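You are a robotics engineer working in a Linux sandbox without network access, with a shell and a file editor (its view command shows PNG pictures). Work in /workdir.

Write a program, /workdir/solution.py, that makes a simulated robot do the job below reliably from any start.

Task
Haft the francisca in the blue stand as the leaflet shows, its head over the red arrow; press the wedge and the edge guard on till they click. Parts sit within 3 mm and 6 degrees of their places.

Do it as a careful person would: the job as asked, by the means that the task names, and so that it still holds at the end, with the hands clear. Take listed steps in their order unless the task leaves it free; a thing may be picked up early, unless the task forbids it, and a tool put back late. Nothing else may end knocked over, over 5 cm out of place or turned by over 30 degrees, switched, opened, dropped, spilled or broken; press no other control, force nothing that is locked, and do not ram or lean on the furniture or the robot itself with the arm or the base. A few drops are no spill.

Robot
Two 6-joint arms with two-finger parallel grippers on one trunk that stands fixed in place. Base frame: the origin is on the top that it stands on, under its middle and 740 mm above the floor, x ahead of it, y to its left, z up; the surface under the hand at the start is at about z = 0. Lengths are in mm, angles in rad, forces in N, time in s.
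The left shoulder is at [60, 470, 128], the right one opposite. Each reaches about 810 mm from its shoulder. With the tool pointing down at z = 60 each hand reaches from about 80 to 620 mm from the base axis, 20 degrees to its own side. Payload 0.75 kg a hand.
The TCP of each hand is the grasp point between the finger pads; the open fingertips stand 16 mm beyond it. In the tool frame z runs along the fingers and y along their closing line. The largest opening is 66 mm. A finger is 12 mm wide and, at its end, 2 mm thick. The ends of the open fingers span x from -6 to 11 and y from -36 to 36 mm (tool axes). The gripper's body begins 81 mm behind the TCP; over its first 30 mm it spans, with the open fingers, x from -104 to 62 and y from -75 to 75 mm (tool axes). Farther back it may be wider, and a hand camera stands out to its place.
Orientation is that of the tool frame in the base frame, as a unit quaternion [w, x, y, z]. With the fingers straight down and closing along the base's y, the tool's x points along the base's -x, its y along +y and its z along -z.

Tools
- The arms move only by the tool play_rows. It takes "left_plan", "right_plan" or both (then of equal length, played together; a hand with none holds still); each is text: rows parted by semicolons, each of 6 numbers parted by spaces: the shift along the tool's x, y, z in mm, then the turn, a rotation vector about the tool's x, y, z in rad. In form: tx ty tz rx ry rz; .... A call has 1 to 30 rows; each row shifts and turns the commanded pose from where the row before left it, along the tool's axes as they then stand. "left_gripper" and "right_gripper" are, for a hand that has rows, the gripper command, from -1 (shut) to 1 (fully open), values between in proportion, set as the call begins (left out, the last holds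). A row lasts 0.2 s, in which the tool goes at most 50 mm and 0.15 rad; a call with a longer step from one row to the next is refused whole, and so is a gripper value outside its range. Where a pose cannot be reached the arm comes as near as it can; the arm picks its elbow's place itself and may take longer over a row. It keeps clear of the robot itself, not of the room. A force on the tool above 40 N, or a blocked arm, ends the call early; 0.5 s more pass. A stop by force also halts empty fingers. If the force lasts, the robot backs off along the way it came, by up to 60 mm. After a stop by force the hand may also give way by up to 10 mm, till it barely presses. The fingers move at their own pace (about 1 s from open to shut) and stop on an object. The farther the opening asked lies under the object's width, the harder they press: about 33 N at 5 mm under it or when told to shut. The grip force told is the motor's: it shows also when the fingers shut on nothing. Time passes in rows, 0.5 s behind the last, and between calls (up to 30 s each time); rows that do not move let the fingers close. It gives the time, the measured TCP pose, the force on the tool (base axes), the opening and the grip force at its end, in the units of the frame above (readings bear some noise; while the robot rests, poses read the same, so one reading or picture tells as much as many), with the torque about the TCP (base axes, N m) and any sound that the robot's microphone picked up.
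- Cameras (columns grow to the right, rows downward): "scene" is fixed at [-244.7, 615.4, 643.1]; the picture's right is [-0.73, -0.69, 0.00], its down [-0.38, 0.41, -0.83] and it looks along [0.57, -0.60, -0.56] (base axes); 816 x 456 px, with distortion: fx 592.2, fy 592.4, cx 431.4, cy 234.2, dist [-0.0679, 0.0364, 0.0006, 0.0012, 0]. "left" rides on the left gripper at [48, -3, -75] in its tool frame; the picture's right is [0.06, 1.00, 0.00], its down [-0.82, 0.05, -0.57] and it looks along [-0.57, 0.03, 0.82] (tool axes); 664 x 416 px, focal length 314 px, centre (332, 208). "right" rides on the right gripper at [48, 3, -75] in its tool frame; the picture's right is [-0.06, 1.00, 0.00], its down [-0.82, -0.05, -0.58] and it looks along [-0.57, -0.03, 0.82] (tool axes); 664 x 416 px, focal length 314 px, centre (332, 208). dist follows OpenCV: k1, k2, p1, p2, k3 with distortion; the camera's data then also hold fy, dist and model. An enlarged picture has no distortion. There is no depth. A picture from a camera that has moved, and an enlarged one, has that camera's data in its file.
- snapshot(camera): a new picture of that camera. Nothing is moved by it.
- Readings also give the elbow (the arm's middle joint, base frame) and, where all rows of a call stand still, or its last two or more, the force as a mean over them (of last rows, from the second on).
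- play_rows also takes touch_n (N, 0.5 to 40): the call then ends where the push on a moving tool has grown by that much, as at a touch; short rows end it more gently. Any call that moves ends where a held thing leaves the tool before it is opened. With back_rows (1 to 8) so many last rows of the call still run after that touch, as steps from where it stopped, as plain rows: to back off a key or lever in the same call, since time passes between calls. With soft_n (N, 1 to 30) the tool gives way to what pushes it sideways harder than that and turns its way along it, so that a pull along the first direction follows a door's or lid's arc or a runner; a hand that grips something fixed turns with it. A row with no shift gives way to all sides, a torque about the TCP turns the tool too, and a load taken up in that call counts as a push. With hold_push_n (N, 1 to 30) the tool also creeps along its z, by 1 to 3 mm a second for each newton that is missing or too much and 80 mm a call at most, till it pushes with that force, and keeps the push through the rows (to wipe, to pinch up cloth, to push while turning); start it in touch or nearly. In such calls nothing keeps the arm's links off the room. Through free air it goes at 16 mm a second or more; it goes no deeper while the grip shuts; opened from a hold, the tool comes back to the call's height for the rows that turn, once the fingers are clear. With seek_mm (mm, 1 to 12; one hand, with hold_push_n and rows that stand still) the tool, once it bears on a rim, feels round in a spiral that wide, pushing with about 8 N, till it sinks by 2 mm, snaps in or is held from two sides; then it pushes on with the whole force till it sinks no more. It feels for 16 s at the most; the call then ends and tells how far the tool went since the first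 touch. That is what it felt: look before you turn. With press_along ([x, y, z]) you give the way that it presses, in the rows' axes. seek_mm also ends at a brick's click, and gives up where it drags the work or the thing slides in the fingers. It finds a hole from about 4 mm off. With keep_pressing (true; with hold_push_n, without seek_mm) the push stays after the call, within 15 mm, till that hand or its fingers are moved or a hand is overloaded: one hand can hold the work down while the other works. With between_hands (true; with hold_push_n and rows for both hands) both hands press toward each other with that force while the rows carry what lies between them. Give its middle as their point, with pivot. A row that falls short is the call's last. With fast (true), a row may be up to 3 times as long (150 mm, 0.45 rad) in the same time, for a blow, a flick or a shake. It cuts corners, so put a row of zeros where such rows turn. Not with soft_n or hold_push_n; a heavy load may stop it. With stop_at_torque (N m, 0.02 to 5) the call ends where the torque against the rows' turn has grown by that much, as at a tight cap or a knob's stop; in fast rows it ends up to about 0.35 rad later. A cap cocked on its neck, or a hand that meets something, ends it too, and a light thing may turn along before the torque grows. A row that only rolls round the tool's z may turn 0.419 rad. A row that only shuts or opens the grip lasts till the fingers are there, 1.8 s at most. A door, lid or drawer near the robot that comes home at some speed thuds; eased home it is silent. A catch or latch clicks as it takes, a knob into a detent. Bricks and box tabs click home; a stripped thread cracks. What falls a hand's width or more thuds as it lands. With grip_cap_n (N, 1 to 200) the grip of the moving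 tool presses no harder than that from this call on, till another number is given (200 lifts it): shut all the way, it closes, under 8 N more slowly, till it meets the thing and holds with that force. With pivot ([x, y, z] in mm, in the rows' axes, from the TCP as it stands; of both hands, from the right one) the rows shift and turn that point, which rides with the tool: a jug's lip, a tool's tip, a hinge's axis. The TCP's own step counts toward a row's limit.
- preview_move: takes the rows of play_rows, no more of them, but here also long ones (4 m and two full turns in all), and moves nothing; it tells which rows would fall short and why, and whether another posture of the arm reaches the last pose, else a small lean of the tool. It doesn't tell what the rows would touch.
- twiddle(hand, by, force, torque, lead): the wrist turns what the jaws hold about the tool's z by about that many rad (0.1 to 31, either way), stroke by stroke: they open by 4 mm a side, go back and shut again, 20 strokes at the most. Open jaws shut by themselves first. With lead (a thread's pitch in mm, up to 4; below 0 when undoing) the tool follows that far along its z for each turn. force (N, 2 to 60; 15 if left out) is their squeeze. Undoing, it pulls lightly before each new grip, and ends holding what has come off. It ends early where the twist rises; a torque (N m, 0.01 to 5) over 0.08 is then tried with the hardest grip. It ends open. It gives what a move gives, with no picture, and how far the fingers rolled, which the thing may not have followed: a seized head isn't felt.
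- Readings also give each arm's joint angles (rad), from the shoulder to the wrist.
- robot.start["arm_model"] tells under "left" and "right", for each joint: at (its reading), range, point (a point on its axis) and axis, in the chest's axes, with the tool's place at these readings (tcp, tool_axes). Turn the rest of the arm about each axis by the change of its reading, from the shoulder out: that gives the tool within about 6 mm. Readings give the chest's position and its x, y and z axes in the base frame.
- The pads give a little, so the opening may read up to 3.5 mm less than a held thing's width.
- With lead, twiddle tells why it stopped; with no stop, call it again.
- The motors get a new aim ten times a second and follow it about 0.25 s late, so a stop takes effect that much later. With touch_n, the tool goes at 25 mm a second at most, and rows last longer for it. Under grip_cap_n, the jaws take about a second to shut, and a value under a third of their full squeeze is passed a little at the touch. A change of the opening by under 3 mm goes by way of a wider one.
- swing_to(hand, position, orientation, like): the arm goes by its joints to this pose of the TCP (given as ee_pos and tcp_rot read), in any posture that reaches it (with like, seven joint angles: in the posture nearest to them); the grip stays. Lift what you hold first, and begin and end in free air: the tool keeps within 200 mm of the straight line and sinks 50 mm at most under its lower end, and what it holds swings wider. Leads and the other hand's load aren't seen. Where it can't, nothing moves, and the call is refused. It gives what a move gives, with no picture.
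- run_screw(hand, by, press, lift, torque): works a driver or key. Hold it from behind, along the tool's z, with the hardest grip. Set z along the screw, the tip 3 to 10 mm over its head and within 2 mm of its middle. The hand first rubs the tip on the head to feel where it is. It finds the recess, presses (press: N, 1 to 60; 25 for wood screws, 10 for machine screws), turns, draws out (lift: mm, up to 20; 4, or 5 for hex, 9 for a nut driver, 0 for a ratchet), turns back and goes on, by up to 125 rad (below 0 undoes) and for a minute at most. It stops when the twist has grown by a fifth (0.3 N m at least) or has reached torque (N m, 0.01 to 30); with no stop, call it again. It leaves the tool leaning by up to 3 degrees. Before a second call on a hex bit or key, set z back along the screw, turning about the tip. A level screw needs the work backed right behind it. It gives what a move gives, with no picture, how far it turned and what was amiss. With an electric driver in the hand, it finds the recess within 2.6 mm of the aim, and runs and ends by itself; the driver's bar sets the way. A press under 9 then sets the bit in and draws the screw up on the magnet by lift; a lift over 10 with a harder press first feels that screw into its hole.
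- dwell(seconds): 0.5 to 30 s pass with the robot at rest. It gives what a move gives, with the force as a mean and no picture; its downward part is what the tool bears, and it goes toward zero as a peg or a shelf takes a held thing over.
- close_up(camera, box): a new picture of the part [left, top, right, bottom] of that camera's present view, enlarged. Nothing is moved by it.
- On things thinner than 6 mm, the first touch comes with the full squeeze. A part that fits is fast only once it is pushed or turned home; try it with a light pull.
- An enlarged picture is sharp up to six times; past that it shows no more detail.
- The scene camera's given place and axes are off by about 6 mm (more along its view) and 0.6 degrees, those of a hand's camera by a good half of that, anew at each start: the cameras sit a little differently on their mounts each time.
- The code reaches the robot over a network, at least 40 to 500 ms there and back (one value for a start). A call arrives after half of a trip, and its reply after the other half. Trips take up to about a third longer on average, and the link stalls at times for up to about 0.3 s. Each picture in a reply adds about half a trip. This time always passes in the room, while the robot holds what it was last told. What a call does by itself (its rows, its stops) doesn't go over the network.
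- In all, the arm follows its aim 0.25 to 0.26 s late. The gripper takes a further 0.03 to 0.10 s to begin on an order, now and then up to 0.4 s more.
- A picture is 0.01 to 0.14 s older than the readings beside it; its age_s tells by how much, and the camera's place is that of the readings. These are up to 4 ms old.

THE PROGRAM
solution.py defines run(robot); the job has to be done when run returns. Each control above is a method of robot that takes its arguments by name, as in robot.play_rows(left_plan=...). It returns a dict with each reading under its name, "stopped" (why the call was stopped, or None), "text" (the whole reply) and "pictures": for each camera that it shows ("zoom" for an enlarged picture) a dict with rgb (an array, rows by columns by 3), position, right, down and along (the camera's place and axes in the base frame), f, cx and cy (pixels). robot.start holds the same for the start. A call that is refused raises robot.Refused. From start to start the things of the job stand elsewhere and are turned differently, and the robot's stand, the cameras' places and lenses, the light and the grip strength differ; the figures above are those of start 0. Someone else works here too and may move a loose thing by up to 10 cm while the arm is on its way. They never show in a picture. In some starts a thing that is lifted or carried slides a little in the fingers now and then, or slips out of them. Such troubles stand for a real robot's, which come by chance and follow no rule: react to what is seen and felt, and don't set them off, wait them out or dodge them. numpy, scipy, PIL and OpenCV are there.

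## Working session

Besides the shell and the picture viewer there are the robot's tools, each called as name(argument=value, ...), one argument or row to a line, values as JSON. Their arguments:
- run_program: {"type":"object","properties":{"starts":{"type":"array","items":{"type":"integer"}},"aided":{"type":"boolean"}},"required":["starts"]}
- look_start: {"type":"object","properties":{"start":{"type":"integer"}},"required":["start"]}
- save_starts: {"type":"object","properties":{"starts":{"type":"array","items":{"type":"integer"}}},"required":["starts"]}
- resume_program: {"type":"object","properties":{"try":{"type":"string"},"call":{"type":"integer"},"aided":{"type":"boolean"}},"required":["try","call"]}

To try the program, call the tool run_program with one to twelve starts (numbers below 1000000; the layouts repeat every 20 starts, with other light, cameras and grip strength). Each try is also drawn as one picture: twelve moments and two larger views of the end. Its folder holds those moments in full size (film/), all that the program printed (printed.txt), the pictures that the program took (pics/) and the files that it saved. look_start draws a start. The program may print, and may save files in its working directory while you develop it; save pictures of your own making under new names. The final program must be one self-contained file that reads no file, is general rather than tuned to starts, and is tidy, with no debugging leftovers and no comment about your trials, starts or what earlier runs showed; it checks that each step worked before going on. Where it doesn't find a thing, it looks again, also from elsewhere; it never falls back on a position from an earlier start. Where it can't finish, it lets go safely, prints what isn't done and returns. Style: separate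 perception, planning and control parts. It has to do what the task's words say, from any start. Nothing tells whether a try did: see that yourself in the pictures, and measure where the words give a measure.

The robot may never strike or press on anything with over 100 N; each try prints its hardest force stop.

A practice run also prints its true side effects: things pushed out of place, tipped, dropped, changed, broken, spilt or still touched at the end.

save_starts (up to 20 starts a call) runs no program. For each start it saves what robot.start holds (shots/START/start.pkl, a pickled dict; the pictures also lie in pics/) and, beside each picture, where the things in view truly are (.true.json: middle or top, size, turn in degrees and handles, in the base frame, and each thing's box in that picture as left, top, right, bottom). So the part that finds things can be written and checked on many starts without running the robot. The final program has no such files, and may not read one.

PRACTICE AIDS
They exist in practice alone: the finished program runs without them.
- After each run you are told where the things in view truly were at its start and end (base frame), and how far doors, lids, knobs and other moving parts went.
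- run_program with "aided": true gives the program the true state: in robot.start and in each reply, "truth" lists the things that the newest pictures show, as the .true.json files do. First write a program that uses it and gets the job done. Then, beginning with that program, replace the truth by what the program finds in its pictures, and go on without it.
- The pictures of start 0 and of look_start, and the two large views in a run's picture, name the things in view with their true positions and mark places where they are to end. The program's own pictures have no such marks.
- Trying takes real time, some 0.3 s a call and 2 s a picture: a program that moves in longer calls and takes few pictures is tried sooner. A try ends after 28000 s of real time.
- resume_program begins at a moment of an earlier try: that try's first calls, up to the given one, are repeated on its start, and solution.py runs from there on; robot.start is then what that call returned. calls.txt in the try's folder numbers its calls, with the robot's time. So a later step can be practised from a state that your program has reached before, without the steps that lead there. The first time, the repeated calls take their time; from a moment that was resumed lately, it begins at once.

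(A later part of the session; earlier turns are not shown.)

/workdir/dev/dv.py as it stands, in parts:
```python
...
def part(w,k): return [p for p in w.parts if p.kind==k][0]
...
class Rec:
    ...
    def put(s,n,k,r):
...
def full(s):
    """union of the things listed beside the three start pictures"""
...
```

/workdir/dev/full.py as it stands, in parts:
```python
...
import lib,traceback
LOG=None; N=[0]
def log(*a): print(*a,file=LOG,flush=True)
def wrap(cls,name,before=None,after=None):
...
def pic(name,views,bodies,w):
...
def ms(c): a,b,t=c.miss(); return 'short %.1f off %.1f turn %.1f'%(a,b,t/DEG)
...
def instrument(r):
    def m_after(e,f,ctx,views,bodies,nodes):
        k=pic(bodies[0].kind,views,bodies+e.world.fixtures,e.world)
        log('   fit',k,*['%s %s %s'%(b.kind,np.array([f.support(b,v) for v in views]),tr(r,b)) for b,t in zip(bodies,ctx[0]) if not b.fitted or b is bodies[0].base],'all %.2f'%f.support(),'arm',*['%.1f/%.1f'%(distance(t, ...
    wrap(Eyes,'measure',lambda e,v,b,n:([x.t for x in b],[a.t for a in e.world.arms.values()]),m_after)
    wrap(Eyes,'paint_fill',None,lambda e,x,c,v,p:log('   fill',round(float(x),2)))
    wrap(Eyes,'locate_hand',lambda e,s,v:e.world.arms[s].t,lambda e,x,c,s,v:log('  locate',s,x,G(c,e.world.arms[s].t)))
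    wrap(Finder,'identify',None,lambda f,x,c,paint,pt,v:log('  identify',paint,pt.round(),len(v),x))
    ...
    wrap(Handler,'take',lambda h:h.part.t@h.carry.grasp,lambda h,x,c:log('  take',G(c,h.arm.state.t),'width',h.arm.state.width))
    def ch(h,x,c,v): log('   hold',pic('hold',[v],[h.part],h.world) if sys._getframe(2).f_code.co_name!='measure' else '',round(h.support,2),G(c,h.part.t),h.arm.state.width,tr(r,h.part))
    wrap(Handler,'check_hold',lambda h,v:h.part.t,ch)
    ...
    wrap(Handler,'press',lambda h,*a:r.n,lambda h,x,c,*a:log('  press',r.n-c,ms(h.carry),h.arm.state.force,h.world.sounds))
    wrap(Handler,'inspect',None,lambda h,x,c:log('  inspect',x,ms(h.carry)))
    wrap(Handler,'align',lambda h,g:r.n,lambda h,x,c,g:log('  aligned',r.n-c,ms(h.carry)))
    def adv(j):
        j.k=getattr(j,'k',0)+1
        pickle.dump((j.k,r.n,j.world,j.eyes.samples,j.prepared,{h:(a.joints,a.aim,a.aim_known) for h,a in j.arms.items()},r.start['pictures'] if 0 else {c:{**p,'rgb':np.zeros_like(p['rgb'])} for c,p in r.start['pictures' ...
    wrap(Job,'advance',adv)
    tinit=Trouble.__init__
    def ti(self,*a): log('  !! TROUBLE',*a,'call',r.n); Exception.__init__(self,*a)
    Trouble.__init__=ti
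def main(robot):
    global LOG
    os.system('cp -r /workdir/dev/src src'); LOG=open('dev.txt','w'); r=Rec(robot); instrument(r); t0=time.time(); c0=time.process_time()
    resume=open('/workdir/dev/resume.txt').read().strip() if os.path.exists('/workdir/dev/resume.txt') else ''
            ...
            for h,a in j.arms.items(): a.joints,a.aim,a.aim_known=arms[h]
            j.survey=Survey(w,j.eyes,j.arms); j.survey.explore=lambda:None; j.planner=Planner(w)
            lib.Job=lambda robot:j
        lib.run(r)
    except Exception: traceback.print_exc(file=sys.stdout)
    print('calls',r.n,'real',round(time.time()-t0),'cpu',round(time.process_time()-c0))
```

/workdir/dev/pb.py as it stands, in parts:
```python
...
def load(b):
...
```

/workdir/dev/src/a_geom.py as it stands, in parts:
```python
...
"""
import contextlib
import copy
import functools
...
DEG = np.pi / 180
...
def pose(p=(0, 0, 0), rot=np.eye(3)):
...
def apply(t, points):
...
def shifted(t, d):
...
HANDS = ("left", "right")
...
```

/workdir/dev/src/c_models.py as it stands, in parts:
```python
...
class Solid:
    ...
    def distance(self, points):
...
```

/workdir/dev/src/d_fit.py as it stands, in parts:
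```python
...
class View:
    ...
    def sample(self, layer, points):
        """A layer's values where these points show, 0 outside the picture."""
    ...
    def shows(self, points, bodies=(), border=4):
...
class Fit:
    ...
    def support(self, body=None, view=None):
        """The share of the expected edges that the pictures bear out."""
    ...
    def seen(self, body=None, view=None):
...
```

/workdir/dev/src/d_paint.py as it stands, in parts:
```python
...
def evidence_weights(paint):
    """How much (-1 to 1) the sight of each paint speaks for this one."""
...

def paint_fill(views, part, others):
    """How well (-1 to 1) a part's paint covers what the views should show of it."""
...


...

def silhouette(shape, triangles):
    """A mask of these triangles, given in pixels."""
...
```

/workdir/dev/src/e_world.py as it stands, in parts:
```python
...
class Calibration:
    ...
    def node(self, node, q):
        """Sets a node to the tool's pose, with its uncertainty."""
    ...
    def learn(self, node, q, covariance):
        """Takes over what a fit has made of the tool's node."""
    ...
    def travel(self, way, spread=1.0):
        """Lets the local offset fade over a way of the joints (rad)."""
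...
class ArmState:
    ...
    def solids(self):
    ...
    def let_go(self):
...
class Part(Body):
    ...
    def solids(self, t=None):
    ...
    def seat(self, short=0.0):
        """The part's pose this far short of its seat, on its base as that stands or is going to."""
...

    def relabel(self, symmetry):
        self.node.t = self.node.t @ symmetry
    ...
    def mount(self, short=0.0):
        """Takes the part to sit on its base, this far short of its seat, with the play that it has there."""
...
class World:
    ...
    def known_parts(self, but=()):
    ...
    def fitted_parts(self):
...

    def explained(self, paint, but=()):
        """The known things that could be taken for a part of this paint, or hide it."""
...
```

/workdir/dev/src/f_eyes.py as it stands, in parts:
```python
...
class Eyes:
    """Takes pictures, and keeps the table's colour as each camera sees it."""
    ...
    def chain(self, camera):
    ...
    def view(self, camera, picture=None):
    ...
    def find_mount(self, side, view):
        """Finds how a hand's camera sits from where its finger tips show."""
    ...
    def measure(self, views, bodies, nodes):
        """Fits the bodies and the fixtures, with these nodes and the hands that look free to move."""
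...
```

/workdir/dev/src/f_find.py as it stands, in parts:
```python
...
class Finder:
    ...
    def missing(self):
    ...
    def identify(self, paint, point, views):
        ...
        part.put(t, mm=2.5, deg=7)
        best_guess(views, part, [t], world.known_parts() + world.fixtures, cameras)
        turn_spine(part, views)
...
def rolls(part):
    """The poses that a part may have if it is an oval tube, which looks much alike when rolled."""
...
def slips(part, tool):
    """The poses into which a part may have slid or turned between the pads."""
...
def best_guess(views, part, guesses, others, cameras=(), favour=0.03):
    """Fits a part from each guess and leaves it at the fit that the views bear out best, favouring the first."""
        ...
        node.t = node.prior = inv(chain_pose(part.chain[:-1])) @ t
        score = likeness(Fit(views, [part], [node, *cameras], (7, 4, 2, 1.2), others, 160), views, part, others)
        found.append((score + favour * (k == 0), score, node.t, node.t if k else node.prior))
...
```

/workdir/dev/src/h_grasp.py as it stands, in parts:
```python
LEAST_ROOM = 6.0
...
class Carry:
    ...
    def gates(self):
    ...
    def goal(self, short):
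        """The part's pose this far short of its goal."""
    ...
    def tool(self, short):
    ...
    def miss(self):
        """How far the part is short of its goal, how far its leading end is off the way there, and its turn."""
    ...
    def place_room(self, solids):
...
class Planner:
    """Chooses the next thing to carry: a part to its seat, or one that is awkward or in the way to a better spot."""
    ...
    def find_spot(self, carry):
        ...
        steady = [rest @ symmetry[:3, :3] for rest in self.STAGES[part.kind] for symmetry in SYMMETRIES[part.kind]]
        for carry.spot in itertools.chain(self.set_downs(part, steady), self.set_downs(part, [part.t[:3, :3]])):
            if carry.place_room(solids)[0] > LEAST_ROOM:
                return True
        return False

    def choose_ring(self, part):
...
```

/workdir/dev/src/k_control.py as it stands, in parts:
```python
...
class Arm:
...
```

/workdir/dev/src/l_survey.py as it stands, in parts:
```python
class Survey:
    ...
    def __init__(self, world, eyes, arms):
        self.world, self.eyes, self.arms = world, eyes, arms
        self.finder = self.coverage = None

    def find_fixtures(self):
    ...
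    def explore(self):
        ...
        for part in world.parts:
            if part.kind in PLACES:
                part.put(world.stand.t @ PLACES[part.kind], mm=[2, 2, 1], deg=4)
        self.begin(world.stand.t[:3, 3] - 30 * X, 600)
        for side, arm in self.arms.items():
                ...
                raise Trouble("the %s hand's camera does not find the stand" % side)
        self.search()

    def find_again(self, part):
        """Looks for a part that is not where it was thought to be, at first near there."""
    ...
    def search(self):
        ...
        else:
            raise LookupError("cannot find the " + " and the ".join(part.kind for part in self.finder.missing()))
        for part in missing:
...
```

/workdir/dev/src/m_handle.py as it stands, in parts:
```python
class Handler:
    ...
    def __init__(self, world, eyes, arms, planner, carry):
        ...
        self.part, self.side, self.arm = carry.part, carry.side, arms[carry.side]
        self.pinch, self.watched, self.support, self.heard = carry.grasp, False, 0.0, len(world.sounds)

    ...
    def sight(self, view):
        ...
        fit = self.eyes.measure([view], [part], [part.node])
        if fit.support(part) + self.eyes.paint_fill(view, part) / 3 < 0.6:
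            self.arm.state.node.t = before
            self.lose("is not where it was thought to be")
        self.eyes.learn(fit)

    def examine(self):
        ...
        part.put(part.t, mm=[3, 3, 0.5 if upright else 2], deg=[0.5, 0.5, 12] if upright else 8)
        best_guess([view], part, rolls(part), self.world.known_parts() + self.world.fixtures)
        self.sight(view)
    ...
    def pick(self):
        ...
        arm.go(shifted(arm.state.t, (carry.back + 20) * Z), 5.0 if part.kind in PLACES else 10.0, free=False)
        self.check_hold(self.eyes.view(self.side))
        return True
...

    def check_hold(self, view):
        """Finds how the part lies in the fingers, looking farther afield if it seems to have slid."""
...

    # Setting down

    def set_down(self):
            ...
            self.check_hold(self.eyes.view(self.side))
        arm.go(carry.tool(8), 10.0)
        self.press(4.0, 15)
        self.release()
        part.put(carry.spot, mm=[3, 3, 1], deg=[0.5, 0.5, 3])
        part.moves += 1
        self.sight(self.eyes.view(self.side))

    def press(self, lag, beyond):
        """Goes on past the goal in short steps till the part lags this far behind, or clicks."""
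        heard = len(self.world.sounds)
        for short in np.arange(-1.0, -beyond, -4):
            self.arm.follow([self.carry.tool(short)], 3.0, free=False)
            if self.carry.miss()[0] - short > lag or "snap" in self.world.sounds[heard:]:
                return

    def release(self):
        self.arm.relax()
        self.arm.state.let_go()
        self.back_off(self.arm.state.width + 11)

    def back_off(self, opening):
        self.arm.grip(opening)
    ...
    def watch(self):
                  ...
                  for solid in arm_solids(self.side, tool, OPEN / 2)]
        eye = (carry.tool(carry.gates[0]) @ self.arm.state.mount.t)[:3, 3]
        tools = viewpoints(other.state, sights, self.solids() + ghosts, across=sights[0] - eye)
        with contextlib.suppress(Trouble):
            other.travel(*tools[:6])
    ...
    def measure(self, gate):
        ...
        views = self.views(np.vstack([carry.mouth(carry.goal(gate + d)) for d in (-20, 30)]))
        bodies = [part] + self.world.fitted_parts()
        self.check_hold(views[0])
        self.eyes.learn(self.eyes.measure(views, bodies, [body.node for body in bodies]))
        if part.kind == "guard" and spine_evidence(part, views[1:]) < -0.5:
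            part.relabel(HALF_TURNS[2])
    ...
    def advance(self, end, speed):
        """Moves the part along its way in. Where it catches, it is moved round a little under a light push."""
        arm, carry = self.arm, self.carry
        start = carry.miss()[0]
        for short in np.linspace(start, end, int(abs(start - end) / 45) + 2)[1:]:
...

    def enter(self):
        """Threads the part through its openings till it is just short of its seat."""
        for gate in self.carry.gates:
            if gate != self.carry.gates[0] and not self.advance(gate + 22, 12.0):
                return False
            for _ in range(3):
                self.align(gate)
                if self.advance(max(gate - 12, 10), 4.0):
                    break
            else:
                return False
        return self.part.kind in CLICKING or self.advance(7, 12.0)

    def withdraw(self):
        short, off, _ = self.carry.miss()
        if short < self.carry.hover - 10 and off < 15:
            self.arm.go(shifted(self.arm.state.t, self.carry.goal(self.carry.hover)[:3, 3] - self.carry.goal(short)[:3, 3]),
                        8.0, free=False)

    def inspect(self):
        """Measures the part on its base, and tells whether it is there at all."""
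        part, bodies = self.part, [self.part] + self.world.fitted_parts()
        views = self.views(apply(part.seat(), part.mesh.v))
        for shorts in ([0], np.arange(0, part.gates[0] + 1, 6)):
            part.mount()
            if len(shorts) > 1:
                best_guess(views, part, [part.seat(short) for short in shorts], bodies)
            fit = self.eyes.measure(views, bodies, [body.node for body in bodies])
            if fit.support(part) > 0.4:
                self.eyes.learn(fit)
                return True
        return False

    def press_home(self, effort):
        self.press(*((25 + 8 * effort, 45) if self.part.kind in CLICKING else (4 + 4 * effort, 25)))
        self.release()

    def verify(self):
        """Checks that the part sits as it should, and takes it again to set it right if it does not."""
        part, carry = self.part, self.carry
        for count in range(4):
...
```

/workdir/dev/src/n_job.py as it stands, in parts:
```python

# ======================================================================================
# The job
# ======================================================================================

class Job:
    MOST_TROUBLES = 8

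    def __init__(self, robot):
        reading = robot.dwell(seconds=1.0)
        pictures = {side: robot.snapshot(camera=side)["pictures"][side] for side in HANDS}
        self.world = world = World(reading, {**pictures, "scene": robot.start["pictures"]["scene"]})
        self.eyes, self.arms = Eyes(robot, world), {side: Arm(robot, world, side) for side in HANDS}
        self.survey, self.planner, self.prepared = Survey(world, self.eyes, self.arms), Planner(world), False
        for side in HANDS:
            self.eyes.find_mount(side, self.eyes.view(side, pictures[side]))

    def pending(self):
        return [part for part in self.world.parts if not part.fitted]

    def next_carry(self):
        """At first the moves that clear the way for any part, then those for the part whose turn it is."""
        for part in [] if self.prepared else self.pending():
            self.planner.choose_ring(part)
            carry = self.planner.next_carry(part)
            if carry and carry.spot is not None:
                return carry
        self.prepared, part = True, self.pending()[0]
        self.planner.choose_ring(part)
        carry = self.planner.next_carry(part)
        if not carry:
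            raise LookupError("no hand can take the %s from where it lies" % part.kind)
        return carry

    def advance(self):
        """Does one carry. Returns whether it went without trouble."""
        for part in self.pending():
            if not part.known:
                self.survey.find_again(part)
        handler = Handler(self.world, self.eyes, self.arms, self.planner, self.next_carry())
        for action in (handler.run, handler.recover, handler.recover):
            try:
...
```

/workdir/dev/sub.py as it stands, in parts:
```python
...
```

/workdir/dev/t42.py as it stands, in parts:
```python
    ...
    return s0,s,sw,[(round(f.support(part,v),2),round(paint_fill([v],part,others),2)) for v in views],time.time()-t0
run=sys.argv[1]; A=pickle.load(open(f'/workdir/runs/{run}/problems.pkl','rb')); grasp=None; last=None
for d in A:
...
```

```bash
cd /workdir/dev; python3 - <<'E'
from sub import sub
s=open('src/d_paint.py').read()
a=s.index('def paint_fill'); b=s.index('def silhouette')
s=s[:a]+'''def paint_fill(view, part, others):
    """How well (-1 to 1) a part's paint covers what a view should show of it."""
    mesh, t = part.mesh, part.t
    sights = apply(inv(t), view.t[:3, 3]) - mesh.specks
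    weights = (sights * mesh.normal[mesh.speck_faces]).sum(1) / np.linalg.norm(sights, axis=1) ** 3
    points, weights = apply(t, mesh.specks[weights > 0]), weights[weights > 0]
    weights *= view.shows(points, dict.fromkeys([part, *others]))
    return evidence_weights(part.paint) @ view.sample(view.paints, points) @ weights / max(weights.sum(), 1e-9)


def likeness(fit, part, others):
    """How well (up to about 1.3) edges and colour together bear out a part that has been fitted to some views."""
    scores = [match.support.mean() + paint_fill(match.view, part, others) / 3
              for match in fit.matches if match.body is part and match.count > 15]
    return float(np.mean(scores)) if scores else 0.0


'''+s[b:]
open('src/d_paint.py','w').write(s)
sub('f_find.py',('others, 160), views, part, others)','others, 160), part, others)'))
E
cat > t44.py <<'E'
from pb import *
run=sys.argv[1]; A=pickle.load(open(f'/workdir/runs/{run}/problems.pkl','rb'))
for d in A:
    if d[0] not in('sight','inspect','hold'): continue
    n,T,w,e,views,bodies,nodes=load(d[3]); p=bodies[0]; o=w.known_parts()+w.fixtures
    f=e.measure(views,bodies,nodes) if d[0]!='hold' else Fit(views,[p],[p.node],(5,2.5,1.2),o)
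    s='%s %s %d L %.2f'%(d[0],d[1],d[2],likeness(f,p,o))+''.join(' (%.2f %.2f n%d)'%(f.support(p,v),paint_fill(v,p,o),f.seen(p,v)) for v in views)
    if d[0]=='inspect' and d[1]!='guard':
        p.fitted=True; q=w.parts[w.parts.index(p)+1]; q.mount(); vs=views
        f=e.measure(vs,[q]+w.fitted_parts(),[q.node]); s+='   absent %s %.2f'%(q.kind,likeness(f,q,w.known_parts()))
    if d[0]=='sight':
        p.put(shifted(p.t,[30,25,0]),mm=2,deg=2); f=e.measure(views,bodies,nodes); s+='   moved %.2f'%likeness(f,p,o)
    print(s)
E
python3 t44.py 029_start37 > a.txt & python3 t44.py 029_start5 > b.txt; wait; sort -k1,2 -s a.txt b.txt | awk '$1!="hold"{print} $1=="hold"{h[$2]=h[$2]" "$5} END{for(k in h)print k,h[k]}'
```

```text
inspect collar 245 L 0.92 (0.60 0.82 n150) (0.66 0.93 n151)   absent head 0.04
inspect collar 283 L 0.90 (0.55 0.82 n152) (0.67 0.91 n152)   absent head 0.02
inspect grip 168 L 1.04 (0.75 0.88 n120) (0.74 0.92 n115)   absent ring 0.17
inspect grip 177 L 0.80 (0.61 0.85 n121) (0.41 0.90 n105)   absent ring 0.15
inspect guard 333 L 0.91 (0.76 0.88 n121) (0.48 0.86 n141)
inspect guard 384 L 0.07 (0.37 -0.55 n84) (0.15 -0.56 n136)
inspect guard 384 L 0.04 (0.41 -0.50 n83) (0.05 -0.60 n142)
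inspect guard 488 L 0.86 (0.62 0.87 n139) (0.51 0.93 n142)
inspect haft 67 L 0.89 (0.81 0.71 n181) (0.65 0.25 n157)   absent ring 0.15
inspect haft 73 L 0.82 (0.72 0.44 n179) (0.69 0.24 n159)   absent ring 0.17
inspect head 277 L 0.69 (0.62 0.11 n189) (0.61 0.36 n148)   absent wedge -0.09
inspect head 311 L 0.72 (0.69 0.28 n174) (0.51 0.47 n130)   absent wedge 0.04
inspect ring 128 L 0.96 (0.65 0.93 n145) (0.00 0.00 n0)   absent grip 0.03
inspect ring 211 L 0.96 (0.52 0.91 n129) (0.77 0.95 n118)   absent collar 0.07
inspect ring 118 L 0.88 (0.58 0.91 n144) (0.00 0.00 n0)   absent grip -0.06
inspect ring 220 L 0.94 (0.47 0.87 n146) (0.78 0.99 n155)   absent collar 0.05
inspect ring 234 L 0.97 (0.54 0.86 n147) (0.80 0.97 n127)   absent collar -0.01
inspect wedge 303 L 0.96 (0.65 0.72 n63) (0.80 0.71 n90)   absent guard 0.06
inspect wedge 338 L 0.83 (0.60 0.54 n64) (0.63 0.77 n134)   absent guard -0.08
sight collar 215 L 1.05 (0.79 0.79 n244)   moved -0.31
sight collar 217 L 0.93 (0.68 0.72 n181)   moved -0.23
sight collar 219 L 0.96 (0.70 0.77 n184)   moved -0.20
sight collar 238 L 1.00 (0.73 0.80 n243)   moved -0.31
sight collar 240 L -0.29 (0.04 -0.98 n187)   moved -0.27
sight collar 252 L 1.07 (0.82 0.75 n244)   moved -0.29
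sight collar 254 L 0.93 (0.65 0.84 n186)   moved -0.13
sight collar 256 L 0.85 (0.56 0.88 n184)   moved -0.20
sight grip 133 L 1.08 (0.83 0.74 n183)   moved -0.05
sight grip 135 L 1.06 (0.75 0.92 n120)   moved 0.17
sight grip 137 L 1.03 (0.73 0.88 n121)   moved 0.14
sight grip 123 L 1.08 (0.82 0.78 n166)   moved 0.20
sight grip 125 L 1.10 (0.79 0.93 n119)   moved 0.15
sight grip 127 L 1.04 (0.73 0.93 n120)   moved 0.17
sight guard 308 L 1.11 (0.78 0.98 n116)   moved -0.23
sight guard 310 L 1.19 (0.87 0.97 n115)   moved -0.28
sight guard 343 L 1.23 (0.90 0.98 n118)   moved -0.03
sight guard 345 L 1.24 (0.92 0.98 n86)   moved -0.07
sight guard 394 L 1.13 (0.80 0.98 n118)   moved -0.19
sight guard 397 L 1.17 (0.85 0.98 n121)   moved -0.08
sight guard 443 L 0.01 (0.21 -0.61 n115)   moved -0.10
sight guard 456 L 1.24 (0.91 0.98 n85)   moved -0.27
sight guard 458 L 1.23 (0.91 0.96 n118)   moved -0.26
sight haft 42 L 1.07 (0.75 0.95 n182)   moved 0.51
sight haft 44 L 1.13 (0.81 0.95 n169)   moved 0.78
sight haft 46 L 1.03 (0.72 0.94 n174)   moved 0.66
sight haft 49 L 1.02 (0.70 0.94 n178)   moved 0.93
sight head 250 L 0.84 (0.72 0.34 n183)   moved -0.22
sight head 252 L 0.68 (0.59 0.29 n169)   moved -0.16
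sight head 288 L 0.95 (0.81 0.39 n174)   moved -0.16
sight head 290 L 0.95 (0.81 0.41 n167)   moved -0.18
sight ring 72 L 1.10 (0.80 0.89 n250)   moved -0.30
sight ring 74 L 0.89 (0.61 0.82 n201)   moved 0.41
sight ring 76 L -0.02 (0.30 -0.96 n201)   moved 0.04
sight ring 90 L 1.06 (0.76 0.90 n252)   moved -0.26
sight ring 92 L 0.88 (0.61 0.82 n201)   moved 0.20
sight ring 94 L 0.91 (0.64 0.80 n201)   moved 0.68
sight ring 173 L 1.04 (0.74 0.90 n253)   moved -0.30
sight ring 175 L 0.87 (0.59 0.83 n185)   moved -0.12
sight ring 177 L 0.89 (0.61 0.82 n198)   moved 0.03
sight ring 77 L 1.14 (0.81 0.99 n252)   moved -0.28
sight ring 80 L 0.88 (0.57 0.93 n202)   moved -0.25
sight ring 82 L 0.89 (0.59 0.91 n201)   moved -0.17
sight ring 182 L 1.05 (0.72 0.98 n254)   moved -0.21
sight ring 184 L 0.85 (0.56 0.86 n209)   moved -0.21
sight ring 186 L 0.80 (0.50 0.89 n199)   moved -0.11
sight wedge 281 L 0.87 (0.60 0.79 n68)   moved 0.06
sight wedge 283 L 0.82 (0.62 0.60 n78)   moved 0.06
sight wedge 315 L 0.85 (0.60 0.74 n69)   moved 0.08
sight wedge 317 L 0.89 (0.70 0.56 n79)   moved 0.08
wedge  0.70 0.81 0.79 0.66
guard  1.08 1.09 1.11 1.10 1.07 1.05 1.01 1.00 0.95 1.04 1.06 0.83 1.06 1.04 1.07 0.97 0.97 0.98 0.98
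ring  1.02 0.99 0.99 0.95 0.86 0.83 0.89 0.91 0.75 0.89 0.91 0.90 0.84 0.82 0.79 0.82
head  0.57 0.61 0.60 0.82 0.75
haft  0.92 0.92 0.86 0.80
grip  0.95 0.95 0.92 0.85 1.00 0.85 0.93 0.86 0.82 0.86
collar  0.92 0.90 0.90 0.82 0.90 0.91
```

```bash
cd /workdir/dev; python3 - <<'E'
from sub import sub
sub('e_world.py',('''    def relabel(self, symmetry):''','''    def twist(self):
        """How far the part is turned from its seat about its own z."""
        return gap(self.seat(), self.t)[5]

    def relabel(self, symmetry):'''),
('''    def explained(self, paint''','''    def bodies(self):
        return self.known_parts() + self.fixtures

    def explained(self, paint'''))
sub('f_find.py',('world.known_parts() + world.fixtures, cameras)','world.bodies(), cameras)'))
sub('h_grasp.py',('''        for carry.spot in itertools.chain(self.set_downs(part, steady), self.set_downs(part, [part.t[:3, :3]])):
            if carry.place_room(solids)[0] > LEAST_ROOM:
                return True
        return False
''','''        for rests, drop in ((steady, 0), (steady, 6), ([part.t[:3, :3]], 0), (steady, 14), ([part.t[:3, :3]], 14)):
            for spot in self.set_downs(part, rests):
                carry.spot = shifted(spot, drop * Z)
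                if carry.place_room(solids)[0] > LEAST_ROOM:
                    return True
        return False
'''))
s=open('src/m_handle.py').read()
def rep(a,b,new):
    global s
    i=s.index(a); j=s.index(b,i) if b else len(s); s=s[:i]+new+s[j:]
rep('        self.pinch, self.watched','\n    def run','''        self.pinch, self.watched, self.likeness, self.heard = carry.grasp, False, np.inf, len(world.sounds)
''')
rep('        if fit.support(part) + self.eyes.paint_fill','            self.arm.state.node.t = before','''        if likeness(fit, part, self.world.bodies()) < 0.55 or fit.support(part) < 0.35:
''')
s=s.replace('rolls(part), self.world.known_parts() + self.world.fixtures)','rolls(part), self.world.bodies())')
s=s.replace('self.check_hold(self.eyes.view(self.side))','self.check_hold([self.eyes.view(self.side)])')
rep('    def check_hold','    # Setting down','''    def check_hold(self, views):
        """Finds how the part lies in the fingers, looking farther afield unless it shows as well as before."""
        part, others, single = self.part, self.world.bodies(), len(views) == 1
        score = likeness(Fit(views, [part], [part.node], (5, 2.5, 1.2), others), part, others)
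        if score < (0.7 if single else self.likeness - 0.06):
            score = best_guess(views, part, slips(part, self.arm.state.t), others, favour=0.15 if single else 0.03)
        self.likeness, self.carry.grasp = np.inf if single else score, inv(part.node.t)
        if score < 0.35:
            raise Trouble("the %s cannot be made out in the fingers" % part.kind)

''')
rep('        arm.go(carry.tool(8), 10.0)','    def release','''        arm.go(carry.tool(8), 10.0)
        self.press(4.0, -1, -15)
        self.release()
        part.put(carry.spot, mm=[3, 3, 1], deg=[0.5, 0.5, 3])
        part.moves += 1
        self.sight(self.eyes.view(self.side))

    def press(self, lag, start, end):
        """Goes on in short steps, toward the goal and past it, till the part lags this far behind, strays or clicks."""
        for short in np.arange(start, end, -4.0):
            self.arm.follow([self.carry.tool(short)], 3.0, free=False)
            reached, off, _ = self.carry.miss()
            if reached - short > lag or off > 8 or self.clicked():
                return

    def clicked(self):
        sounds = [sound for sound in self.world.sounds[self.heard:] if sound in ("snap", "pop")]
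        return self.part.kind in CLICKING and sounds[-1:] == ["snap"]

''')
rep('        eye = (carry.tool(carry.gates[0])','        with contextlib','''        tools = viewpoints(other.state, sights, self.solids() + ghosts, along=carry.tool(0)[:3, 1])
''')
rep('        bodies = [part] + self.world.fitted_parts()\n        self.check_hold(views[0])','        self.eyes.learn','''        bodies = [part] + self.world.fitted_parts()
        self.eyes.measure(views, bodies[1:], [])
        self.check_hold(views)
''')
s=s.replace('''Where it catches, it is moved round a little under a light push."""''','''Where it catches, it is moved round a little under a light push.

        Returns whether it got to the end."""''')
rep('    def enter',None,'''    def enter(self):
        """Threads the part through its openings, and tells whether it got to just short of its seat."""
        for gate in self.carry.gates:
            if gate != self.carry.gates[0] and not self.advance(gate + 22, 12.0):
                return False
            for _ in range(3):
                self.align(gate)
                if self.advance(max(gate - 12, 10), 4.0):
                    break
            else:
                return False
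        return self.part.kind in CLICKING or self.advance(7, 12.0)

    def withdraw(self):
        short, off, _ = self.carry.miss()
        if short < self.carry.hover - 10 and off < 15:
            self.arm.go(shifted(self.arm.state.t, self.carry.goal(self.carry.hover)[:3, 3] - self.carry.goal(short)[:3, 3]),
                        8.0, free=False)

    def press_home(self, effort):
        """Presses the part onto its seat, and tells whether it got there."""
        if self.part.kind in CLICKING:
            self.press(16 + 8 * effort, -1, -45)
            return self.clicked()
        self.press(4 + 4 * effort, -1, -25)
        return True

    def straighten(self):
        """Swings the head to where it belongs, by the guard that is fast on it."""
        head = self.part.base
        if self.part.kind == "guard" and abs(head.twist()) > 1.5 * DEG:
            head.node.t = head.node.prior = head.node.t @ pose(rot=rot_z(-head.twist()))
            self.arm.go(self.carry.tool(0), 4.0, free=False)

    def inspect(self):
        """Measures the part on its base, and tells whether it is there at all."""
        part, bodies = self.part, [self.part] + self.world.fitted_parts()
        views = self.views(apply(part.seat(), part.mesh.v))
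        for shorts in ([0], np.arange(0, part.gates[0] + 1, 6)):
            part.mount()
            if len(shorts) > 1:
                best_guess(views, part, [part.seat(short) for short in shorts], bodies)
            fit = self.eyes.measure(views, bodies, [body.node for body in bodies])
            if likeness(fit, part, bodies) > 0.55:
                self.eyes.learn(fit)
                return True
        part.mount()
        return self.clicked()

    def sits(self, leeway):
        part, short = self.part, self.carry.miss()[0]
        if part.kind in CLICKING:
            return self.clicked() and (part.kind == "wedge" or abs(part.base.twist()) < (2.5 + leeway) * DEG)
        return abs(short) < 2 + leeway / 2 and abs(part.twist()) < ((4 if part.kind in TUBES else 2.5) + leeway) * DEG

    def verify(self):
        """Checks that the part sits as it should, and takes it again to set it right if it does not."""
        part, carry = self.part, self.carry
        for count in range(4):
            if not self.inspect():
                self.lose("is not to be seen in its place")
            part.fitted = self.sits(count)
            if part.fitted:
                return
            if count < 3:
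                self.arm.travel(part.t @ self.pinch @ pose(-carry.back * Z))
                self.take()
                if not self.clicked():
                    self.arm.go(carry.tool(max(carry.miss()[0], 0) + 4), 4.0, free=False)
                    self.advance(5, 6.0)
                    self.press_home(count + 1)
                self.straighten()
                self.release()
        raise Trouble("the %s does not go home" % part.kind)

    def fit(self):
        self.check_room()
        self.arm.travel(self.carry.tool(self.carry.hover))
        self.watch()
        for effort in range(3):
            if self.enter() and self.press_home(effort):
                self.straighten()
                self.release()
                return self.verify()
            self.withdraw()
        raise Trouble("the %s catches on its way in" % self.part.kind)

    # After trouble

    def recover(self):
        """Leaves the hand empty and clear, with the part put down, fitted after all, or noted as missing."""
        part, arm, carry = self.part, self.arm, self.carry
        if arm.state.held:
            arm.grip(0)
        if arm.state.held and arm.state.width >= SHUT and not self.clicked():
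            if carry.spot is None:
                self.withdraw()
            make_room(self.arms, self.side)
            self.set_down()
        elif arm.state.held:
            in_line = carry.spot is None and carry.miss()[1] < 15
            self.release()
            part.known = False
            if in_line:
                self.verify()
        elif distance(arm.state.t, part.t @ self.pinch)[0] < carry.back - 10:
            self.back_off(carry.opening)

    def abandon(self):
        """As a last resort, lowers the part straight down till it rests on something and lets go."""
        part, height = self.part, apply(self.part.t, self.part.mesh.v)[:, 2].min()
        if self.arm.state.held:
            self.carry.spot = shifted(part.t, -height * Z)
            with contextlib.suppress(Trouble):
                self.press(4.0, height, -15)
            self.release()
            part.known = False
''')
s=s.replace('''        self.arm.relax()
        self.arm.state.let_go()
        self.back_off(self.arm.state.width + 11)
''','''        self.arm.state.let_go()
        self.arm.relax()
        self.back_off(max(self.arm.state.width, self.carry.width) + 11)
''') if 0 else s
open('src/m_handle.py','w').write(s)
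E
grep -n "def release" -A8 src/m_handle.py
```

```text
133:    def release(self):
134-        self.arm.relax()
135-        self.arm.state.let_go()
136-        self.back_off(self.arm.state.width + 11)
137-
138-    def back_off(self, opening):
139-        self.arm.grip(opening)
140-        self.arm.go(self.arm.state.t @ pose(-self.carry.back * Z), 12.0)
141-
```

```bash
cd /workdir/dev; python3 - <<'E'
from sub import sub
sub('m_handle.py',('''        self.arm.relax()
        self.arm.state.let_go()
        self.back_off(self.arm.state.width + 11)
''','''        with contextlib.suppress(Trouble):
            self.arm.relax()
        self.arm.state.let_go()
        self.back_off(max(self.arm.state.width, self.carry.width - 1) + 11)
'''),('''        self.check_room()
        self.arm.travel(self.carry.tool(self.carry.hover))
''','''        self.check_room()
        self.withdraw()
        self.arm.travel(self.carry.tool(self.carry.hover))
'''),('''        raise Trouble("the %s does not go home" % part.kind)''','''        part.fitted = self.clicked()
        raise Trouble("the %s does not go home" % part.kind)'''))
sub('l_survey.py',('''            if part.kind in PLACES:
                part.put(world.stand.t @ PLACES[part.kind], mm=[2, 2, 1], deg=4)
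''','''            part.put(world.stand.t @ PLACES.get(part.kind, pose()), mm=[2, 2, 1], deg=4)
            part.known = part.kind in PLACES
'''),('''        self.search()

    def find_again''','''        self.calibrated = True
        self.search()

    def find_again'''),('''        self.finder = self.coverage = None
''','''        self.finder, self.coverage, self.calibrated = None, None, False
'''),('raise LookupError(','raise Trouble('))
sub('a_geom.py',('import contextlib\n','import collections\nimport contextlib\n'))
open('src/n_job.py','w').write('''

# ======================================================================================
# The job
# ======================================================================================

class Job:
    """Takes the parts in the leaflet's order, till all are fitted or the troubles are too many."""

    MOST_CARRIES, MOST_TROUBLES, MOST_REPEATS = 40, 16, 4

    def __init__(self, robot):
        reading = robot.dwell(seconds=1.0)
        pictures = {side: robot.snapshot(camera=side)["pictures"][side] for side in HANDS}
        self.world = world = World(reading, {**pictures, "scene": robot.start["pictures"]["scene"]})
        self.eyes, self.arms = Eyes(robot, world), {side: Arm(robot, world, side) for side in HANDS}
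        self.survey, self.planner = Survey(world, self.eyes, self.arms), Planner(world)
        self.prepared, self.troubles = False, collections.Counter()
        for side in HANDS:
            self.eyes.find_mount(side, self.eyes.view(side, pictures[side]))

    def pending(self):
        return [part for part in self.world.parts if not part.fitted]

    def attempt(self, action):
        """Does a step, and tells whether it worked. Whatever goes wrong, the robot must still be made safe."""
        try:
            action()
        except Exception as trouble:
            print("Trouble:", trouble)
            self.troubles[str(trouble)] += 1
            return False
        return True

    def next_carry(self):
        """At first the moves that clear the way for any part, then those for the part whose turn it is."""
        for part in [] if self.prepared else self.pending():
            self.planner.choose_ring(part)
            carry = self.planner.next_carry(part)
            if carry and carry.spot is not None:
                return carry
        self.prepared, part = True, self.pending()[0]
        self.planner.choose_ring(part)
        carry = self.planner.next_carry(part)
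        if not carry:
            part.known = False
            raise Trouble("no hand can take the %s from where it lies" % part.kind)
        return carry

    def advance(self):
        """Finds what is missing and does one carry, which ends with empty hands."""
        if not self.survey.calibrated:
            self.survey.explore()
        for part in self.pending():
            if not part.known:
                self.survey.find_again(part)
        handler = Handler(self.world, self.eyes, self.arms, self.planner, self.next_carry())
        for action in (handler.run, handler.recover, handler.recover, handler.abandon):
            if self.attempt(action):
                break

    def assemble(self):
        for _ in range(self.MOST_CARRIES):
            counts = self.troubles.values()
            if not self.pending() or sum(counts) >= self.MOST_TROUBLES or max(counts, default=0) >= self.MOST_REPEATS:
                break
            self.attempt(self.advance)

    def finish(self):
        """Takes the hands away and tells what is left to do."""
        for side in HANDS:
            self.attempt(functools.partial(make_room, self.arms, side))
        left = [part.kind for part in self.world.parts
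                if not part.fitted or part.kind in ("haft", "head") and abs(part.twist()) > 6 * DEG]
        print("Not done: " + ", ".join(left) if left else "The francisca is hafted.")


def run(robot):
    job = Job(robot)
    job.assemble()
    job.finish()
''')
sub('/workdir/dev/full.py',("""    wrap(Eyes,'paint_fill',None,lambda e,x,c,v,p:log('   fill',round(float(x),2)))
""",""),
("""        k=pic(bodies[0].kind,views""","""        if not nodes: return
        k=pic(bodies[0].kind,views"""),
("""'all %.2f'%f.support(),""","""'L %.2f'%likeness(f,bodies[0],e.world.bodies()),"""),
("""pic('hold',[v],[h.part],h.world) if sys._getframe(2).f_code.co_name!='measure' else '',round(h.support,2)""","""pic('hold',v,[h.part],h.world) if len(v)==1 else '',round(likeness(Fit(v,[h.part],[],(1.2,),h.world.bodies()),h.part,h.world.bodies()),2)"""),
("""log('  inspect',x,ms(h.carry))""","""log('  inspect',x,ms(h.carry),'twists',np.array([p.twist()/DEG for p in h.world.fitted_parts()+[h.part]]).round(1))"""),
("""        j.k=getattr(j,'k',0)+1
""","""        j.k=getattr(j,'k',0)+1
        if time.time()-T0>LIMIT: raise KeyboardInterrupt
"""),
("""LOG=None; N=[0]""","""LOG=None; N=[0]; T0=time.time(); LIMIT=2700"""),
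("""    tinit=Trouble.__init__
""","""    def att(j,action):
        def f():
            try: action()
            except Trouble: raise
            except Exception: log(traceback.format_exc()); print('EXC'); raise
        return att0(j,f)
    att0=Job.attempt; Job.attempt=att
    tinit=Trouble.__init__
"""),
("""j.survey.explore=lambda:None;""","""j.survey.calibrated=True; j.troubles=collections.Counter();"""),
("except Exception: traceback.print_exc(file=sys.stdout)","except BaseException: traceback.print_exc(file=sys.stdout)"),
("""    global LOG
""","""    global LOG,T0
    T0=time.time()
"""))
E
python3 -c "import full"; grep -n "def adv" -A8 full.py | cut -c1-200; cat ../runs/029_start23/dev.txt | cut -c1-160 | tail -22
```

```text
46:    def adv(j):
47-        j.k=getattr(j,'k',0)+1
48-        if time.time()-T0>LIMIT: raise KeyboardInterrupt
49-        pickle.dump((j.k,r.n,j.world,j.eyes.samples,j.prepared,{h:(a.joints,a.aim,a.aim_known) for h,a in j.arms.items()},r.start['pictures'] if 0 else {c:{**p,'rgb':np.zeros_like(p['rgb'])} for c,
50-    wrap(Job,'advance',adv)
51-    def att(j,action):
52-        def f():
53-            try: action()
54-            except Trouble: raise
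  locate right True [ 4.3  0.2 -1.4 -0.6  0.2  3. ]
  travel right [102. -53. 214.] err 1.7 call 30
  locate right True [-0.6 -1.   1.   0.4  0.2  0.1]
  travel right [ 271. -203.  186.] err 2.0 call 34
  locate right True [ 1.1 -1.2 -1.5 -0.  -0.5  0.1]
  travel right [ 231. -204.  260.] err 1.8 call 37
  locate right True [-0.7 -0.6 -0.8 -0.1  0.1 -0.1]
  identify 7 [350. -55.  61.] 4 True
  identify 7 [ 68. 173.  31.] 4 True
  identify 6 [ 404. -132.    6.] 4 True
  identify 6 [122. 197.  11.] 4 True
  identify 8 [  51. -305.   21.] 2 True
 found 
    ring [121.7 192.3   7. ] E[-1.3 -4.7  0. ] y1 t0/0 
    grip [355. -50.  45.] E[-0. -2.  0.] y2 t0/0 
    ring [ 400.8 -132.6    7. ] E[-3.2 -0.6  0. ] y-0 t0/0 
    collar [ 57.3 181.4  14. ] E[-0.7 -0.6  0. ] y1 t0/0 
    guard [  95.9 -304.1   13.6] E[-1.1 -2.1 -0.5] y1 t0/0 stand [264.4 -21.8   0. ] call 38
STATE 1 call 38
CARRY haft right cost 2.1 spot None w 30 open 52 back 28 grasp [ -1.8  -6.7 149.2] call 38 t None
  travel right [144. -51.  59.] err 3.3 call 40
   fit 1 haft [0.78] E[-0.6 -1.5 -0.2] y0 t90/90 all 0.76 arm 0.8/0.2
```

run_program(
  starts=[43,45],
  aided=true,
)

```text
start 43: the program ran to its end; ended at 824 s after 361 calls; force stops 0; side effects: none; picture: runs/030_start43/film.png
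truly, at the start (base frame, mm): short hickory haft middle [145.0, -46.0, 25.0], turned 0.0 degrees; brass grip ring middle [404.0, -132.0, 7.0], turned -31.0 degrees; leather grip middle [355.0, -48.0, 45.0], turned 3.0 degrees; brass grip ring middle [123.0, 197.0, 7.0], turned 158.0 degrees; copper collar middle [58.0, 182.0, 14.0], turned 43.0 degrees; blunt francisca head middle [300.0, -324.0, 73.0], turned 91.0 degrees; walnut wedge middle [214.0, -275.0, 32.0], turned -90.0 degrees; red leather edge guard middle [97.0, -302.0, 14.0], turned -6.0 degrees; leaflet middle [469.0, 259.0, 133.0], turned -87.0 degrees
truly, at the end (base frame, mm): short hickory haft middle [265.0, -22.0, 112.0], turned 91.0 degrees; brass grip ring middle [265.0, -22.0, 135.0], turned -89.0 degrees; leather grip middle [265.0, -21.0, 83.0], turned -90.0 degrees; brass grip ring middle [265.0, -21.0, 31.0], turned -93.0 degrees; copper collar middle [264.0, -24.0, 205.0], turned 91.0 degrees; blunt francisca head middle [266.0, -74.0, 257.0], turned 100.0 degrees; walnut wedge middle [264.0, -25.0, 265.0], turned 89.0 degrees; red leather edge guard middle [269.0, -141.0, 254.0], turned -103.0 degrees; leaflet middle [469.0, 259.0, 133.0], turned -87.0 degrees
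Trouble: the right arm was stopped: out of reach
The francisca is hafted.
calls 361 real 1439 cpu 159

start 45: the program ran to its end; ended at 665 s after 341 calls; force stops 0; side effects: none; picture: runs/030_start45/film.png
truly, at the start (base frame, mm): short hickory haft middle [245.0, 4.0, 25.0], turned 0.0 degrees; brass grip ring middle [220.0, 201.0, 7.0], turned 168.0 degrees; leather grip middle [518.0, 18.0, 45.0], turned -123.0 degrees; brass grip ring middle [462.0, 156.0, 7.0], turned -82.0 degrees; copper collar middle [365.0, 436.0, 14.0], turned 147.0 degrees; blunt francisca head middle [400.0, -274.0, 73.0], turned 91.0 degrees; walnut wedge middle [315.0, -225.0, 32.0], turned -90.0 degrees; red leather edge guard middle [233.0, -374.0, 14.0], turned 90.0 degrees; leaflet middle [595.0, 277.0, 133.0], turned -90.0 degrees
truly, at the end (base frame, mm): short hickory haft middle [365.0, 28.0, 112.0], turned 90.0 degrees; brass grip ring middle [365.0, 29.0, 31.0], turned -90.0 degrees; leather grip middle [365.0, 29.0, 83.0], turned -90.0 degrees; brass grip ring middle [365.0, 27.0, 135.0], turned -90.0 degrees; copper collar middle [365.0, 26.0, 205.0], turned 90.0 degrees; blunt francisca head middle [365.0, -24.0, 257.0], turned 91.0 degrees; walnut wedge middle [365.0, 25.0, 265.0], turned -92.0 degrees; red leather edge guard middle [365.0, -91.0, 254.0], turned 78.0 degrees; leaflet middle [595.0, 277.0, 133.0], turned -90.0 degrees
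The francisca is hafted.
calls 341 real 1180 cpu 153
```

```bash
cd /workdir; grep -n -E "CARRY|TROUBLE|inspect|press|measure|take" runs/030_start43/dev.txt | cut -c1-150; tail -22 runs/030_start43/dev.txt | cut -c1-170;  grep -E "inspect|press" runs/030_start45/dev.txt | cut -c1-150
```

```text
36:CARRY haft right cost 2.1 spot None w 30 open 52 back 28 grasp [ -1.8  -6.7 149.2] call 42 t None
40:  take [ 1.5  1.2  0.2 -0.1  0.3 -0.3] width 27.6
47:  measure gate 60.0 short 71.7 off 3.1 turn 1.0 lean 0
51:  press 1 short 3.3 off 0.6 turn 0.2 [-1.2 -0.3  5.3] []
53:  inspect True short 0.3 off 0.1 turn 0.4 twists [0.3]
55:CARRY ring left cost 3.9 spot None w 37 open 59 back 50 grasp [ 0.  -3.5 11.3] call 70 t None
62:  take [-0.8  0.2  1.1  0.1 -0.4 -0. ] width 36.8
69:  measure gate 244.0 short 254.7 off 2.4 turn 2.5 lean 2
75:  measure gate 167.5 short 181.4 off 2.2 turn 0.8 lean 2
79:  press 2 short 0.6 off 1.5 turn 2.2 [-4.6  3.9  9.7] []
81:  inspect True short -0.4 off 0.2 turn 2.7 twists [-3.4 -1.1]
83:CARRY grip right cost 0.3 spot None w 38 open 60 back 50 grasp [-0.  -0.5  4.6] call 114 t None
90:  take [-1.1 -1.6  1.1  0.3 -0.2 -0.1] width 35.2
97:  measure gate 230.0 short 243.3 off 1.5 turn 1.8 lean 0
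103:  measure gate 153.5 short 166.0 off 3.2 turn 3.2 lean 0
106:  measure gate 153.5 short 166.9 off 0.5 turn 0.2 lean 0
110:  press 2 short -0.2 off 1.0 turn 0.7 [-2.8 -4.1  9.6] []
112:  inspect True short 1.6 off 0.1 turn 0.9 twists [-0.7 -0.1 -0.8]
114:CARRY ring right cost 2.2 spot None w 29 open 51 back 50 grasp [ 3.5 -0.  11.3] call 160 t None
121:  take [-0.8 -0.   0.1 -0.   0.1  0.1] width 28.7
128:  measure gate 140.0 short 153.6 off 2.2 turn 2.6 lean 0
134:  measure gate 63.5 short 77.7 off 0.7 turn 0.7 lean 0
139:  measure gate 63.5 short 76.2 off 1.5 turn 3.2 lean 0
142:  measure gate 63.5 short 76.3 off 2.9 turn 1.1 lean 0
147:  measure gate 63.5 short 78.0 off 2.3 turn 3.1 lean 0
151:  press 2 short 0.1 off 0.7 turn 0.7 [ 2.6 -0.1  6.7] []
153:  inspect True short 0.5 off 0.8 turn 3.8 twists [ 2.6 -0.  -0.6 -3.3]
155:CARRY collar left cost 0.5 spot None w 25 open 47 back 50 grasp [-1.8  0.   9.7] call 214 t None
162:  take [-0.6 -0.   0.3 -0.1 -0.3  0. ] width 23.4
169:  measure gate 76.5 short 89.4 off 2.7 turn 2.7 lean 0
172:  measure gate 76.5 short 90.8 off 2.8 turn 0.4 lean 0
176:  press 2 short -0.4 off 1.4 turn 0.6 [-2.7  5.7  3.4] []
178:  inspect True short -0.4 off 0.3 turn 1.2 twists [-2.4  0.   0.  -1.2 -0.2]
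180:CARRY head right cost 0.3 spot None w 12 open 34 back 50 grasp [40.9  0.  30.6] call 250 t None
185:  take [ 0.4  0.7 -0.3 -0.1  0.1 -0.1] width 14.6
192:  measure gate 50.7 short 69.3 off 3.7 turn 1.4 lean 0
195:  measure gate 50.7 short 63.7 off 0.9 turn 0.4 lean 0
199:  press 2 short 0.2 off 0.9 turn 0.7 [3.5 5.3 8.6] []
201:  inspect True short -0.4 off 1.3 turn 1.9 twists [-0.9  0.1  0.  -0.1  2.3 -0.3]
203:CARRY wedge right cost 1.2 spot None w 20 open 42 back 50 grasp [-0.  -4.1 39.2] call 280 t None
208:  take [-0.   0.1  0.   0.1 -0.2  0. ] width 19.0
215:  measure gate 25.0 short 39.5 off 1.6 turn 1.1 lean 0
218:  press 3 short -0.7 off 1.5 turn 0.9 [0.1 1.3 9.8] ['snap']
220:  inspect True short -0.7 off 0.1 turn 0.3 twists [-0.2 -0.   0.1 -0.3 -0.3 -0.6 -0.2]
222:CARRY guard right cost 0.2 spot None w 15 open 37 back 50 grasp [-7.5  0.   4.5] call 309 t None
227:  !! TROUBLE the right arm was stopped: out of reach call 318
229:CARRY guard right cost 0.2 spot None w 15 open 37 back 50 grasp [-7.5  0.   4.5] call 320 t 745.7
233:  take [ 0.2  0.5 -0.5 -0.1  0.2  0. ] width 14.0
240:  measure gate 19.0 short 36.9 off 5.6 turn 2.1 lean 0
243:  measure gate 19.0 short 27.9 off 3.6 turn 0.7 lean 0
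246:  measure gate 19.0 short 35.8 off 2.3 turn 6.7 lean 0
249:  measure gate 19.0 short 30.9 off 1.5 turn 0.6 lean 0
252:  press 2 short -3.4 off 3.5 turn 0.5 [-3.7 -6.6 -1.2] ['snap', 'snap']
254:  inspect True short 2.1 off 3.1 turn 12.4 twists [ 0.3  0.  -0.   0.  -0.3  1.  -0.1 -0.3]
  travel right [ 266. -194.  265.] err 5.2 call 334
  travel left [162. -46. 294.] err 2.4 call 335
  locate left False [0. 0. 0. 0. 0. 0.]
   hold  0.96 [ 1.  -0.2  2.  -1.6  0.5  0. ] 14.0 E[-0.6  0.9  1. ] y7 t88/93
   fit 54 guard [0.77 0.54] E[-1.   0.1  0.8] y2 t87/93 head [0.   0.57] E[-2.8  1.7  1.2] y-6 t2/93 L 0.96 arm 2.3/0.4 1.3/0.2
  measure gate 19.0 short 36.9 off 5.6 turn 2.1 lean 0
   hold  0.97 [0.2 0.1 0.2 0.3 0.1 0.1] 14.0 E[-1.  -0.   0.8] y2 t87/93
   fit 55 guard [0.81 0.5 ] E[-0.3  2.4  1. ] y1 t87/93 head [0.   0.58] E[-2.   1.3  1.1] y-7 t2/93 L 0.95 arm 0.3/0.0 0.9/0.1
  measure gate 19.0 short 27.9 off 3.6 turn 0.7 lean 0
   hold  0.93 [-0.1 -0.  -0.2 -0.2  0.1 -0. ] 14.0 E[-0.7  3.4  1. ] y4 t88/92
   fit 56 guard [0.79 0.49] E[ 0.1 -0.   0.1] y5 t88/92 head [0.   0.57] E[-2.7  1.5  1.3] y-6 t2/93 L 0.94 arm 0.9/0.4 0.3/0.1
  measure gate 19.0 short 35.8 off 2.3 turn 6.7 lean 0
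   hold  0.93 [0.1 0.1 0.4 0.3 0.1 0. ] 14.0 E[-0.5  0.8 -0.1] y4 t88/92
   fit 57 guard [0.73 0.57] E[ 0.2  0.5 -0.3] y9 t87/92 head [0.66 0.57] E[-1.9  1.2  0.8] y-6 t2/93 L 0.95 arm 0.5/0.2 1.2/0.2
  measure gate 19.0 short 30.9 off 1.5 turn 0.6 lean 0
  aligned 14 short 24.2 off 0.2 turn 0.2
  advance 10 True short 10.2 off 0.9 turn 0.2 [-4.3 -5.6 -2.6]
  press 2 short -3.4 off 3.5 turn 0.5 [-3.7 -6.6 -1.2] ['snap', 'snap']
   fit 58 guard [0.55 0.42] E[-1.9 -1.8  0.5] y-14 t88/93 head [0.01 0.6 ] E[ 0.2 -0.3  0.7] y-9 t2/93 L 0.70 arm 0.6/0.2 1.4/0.4
  inspect True short 2.1 off 3.1 turn 12.4 twists [ 0.3  0.  -0.   0.  -0.3  1.  -0.1 -0.3]
  travel right [ 230. -400.  334.] err 4.2 call 359
  travel left [230. 400. 331.] err 1.0 call 361
  press 2 short 1.3 off 3.0 turn 0.8 [-3.2  3.1  8.3] []
  inspect True short 0.4 off 0.3 turn 0.9 twists [-0.7]
  press 2 short 1.0 off 1.2 turn 2.5 [-5.3  7.8 10.6] []
  inspect True short -0.0 off 0.5 turn 2.2 twists [-0.2 -0.1]
  press 2 short -0.6 off 1.1 turn 0.6 [-0.7 -3.3  6.9] []
  inspect True short 0.7 off 1.1 turn 0.8 twists [ 0.2 -0.   0.7]
  press 2 short 1.1 off 2.5 turn 0.6 [-1.  -1.   7.3] []
  inspect True short 0.2 off 0.7 turn 1.7 twists [-1.9  0.   0.2  1.1]
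  press 2 short 0.6 off 2.1 turn 1.0 [ 0.2 -0.8  7.6] []
  inspect True short -0.7 off 0.8 turn 2.4 twists [-0.2 -0.  -0.   0.   2.1]
  press 2 short 0.5 off 1.4 turn 0.4 [ 7.3  7.7 -2.5] []
  inspect True short -0.1 off 1.4 turn 1.3 twists [ 0.4  0.3  0.5 -0.2 -2.2 -0.1]
  press 3 short -0.4 off 2.3 turn 1.3 [-1.9 -2.   7.1] ['snap']
  inspect True short -0.7 off 0.4 turn 0.9 twists [ 0.1 -0.1 -0.   0.2 -0.4 -0.1 -0.9]
  press 2 short -4.0 off 2.0 turn 0.5 [-5.7 -6.6  0.4] ['snap', 'snap']
  inspect True short 1.7 off 2.7 turn 9.8 twists [ 1.  -0.4  0.4 -0.   0.4 -0.4  0.5 -0.2]
```

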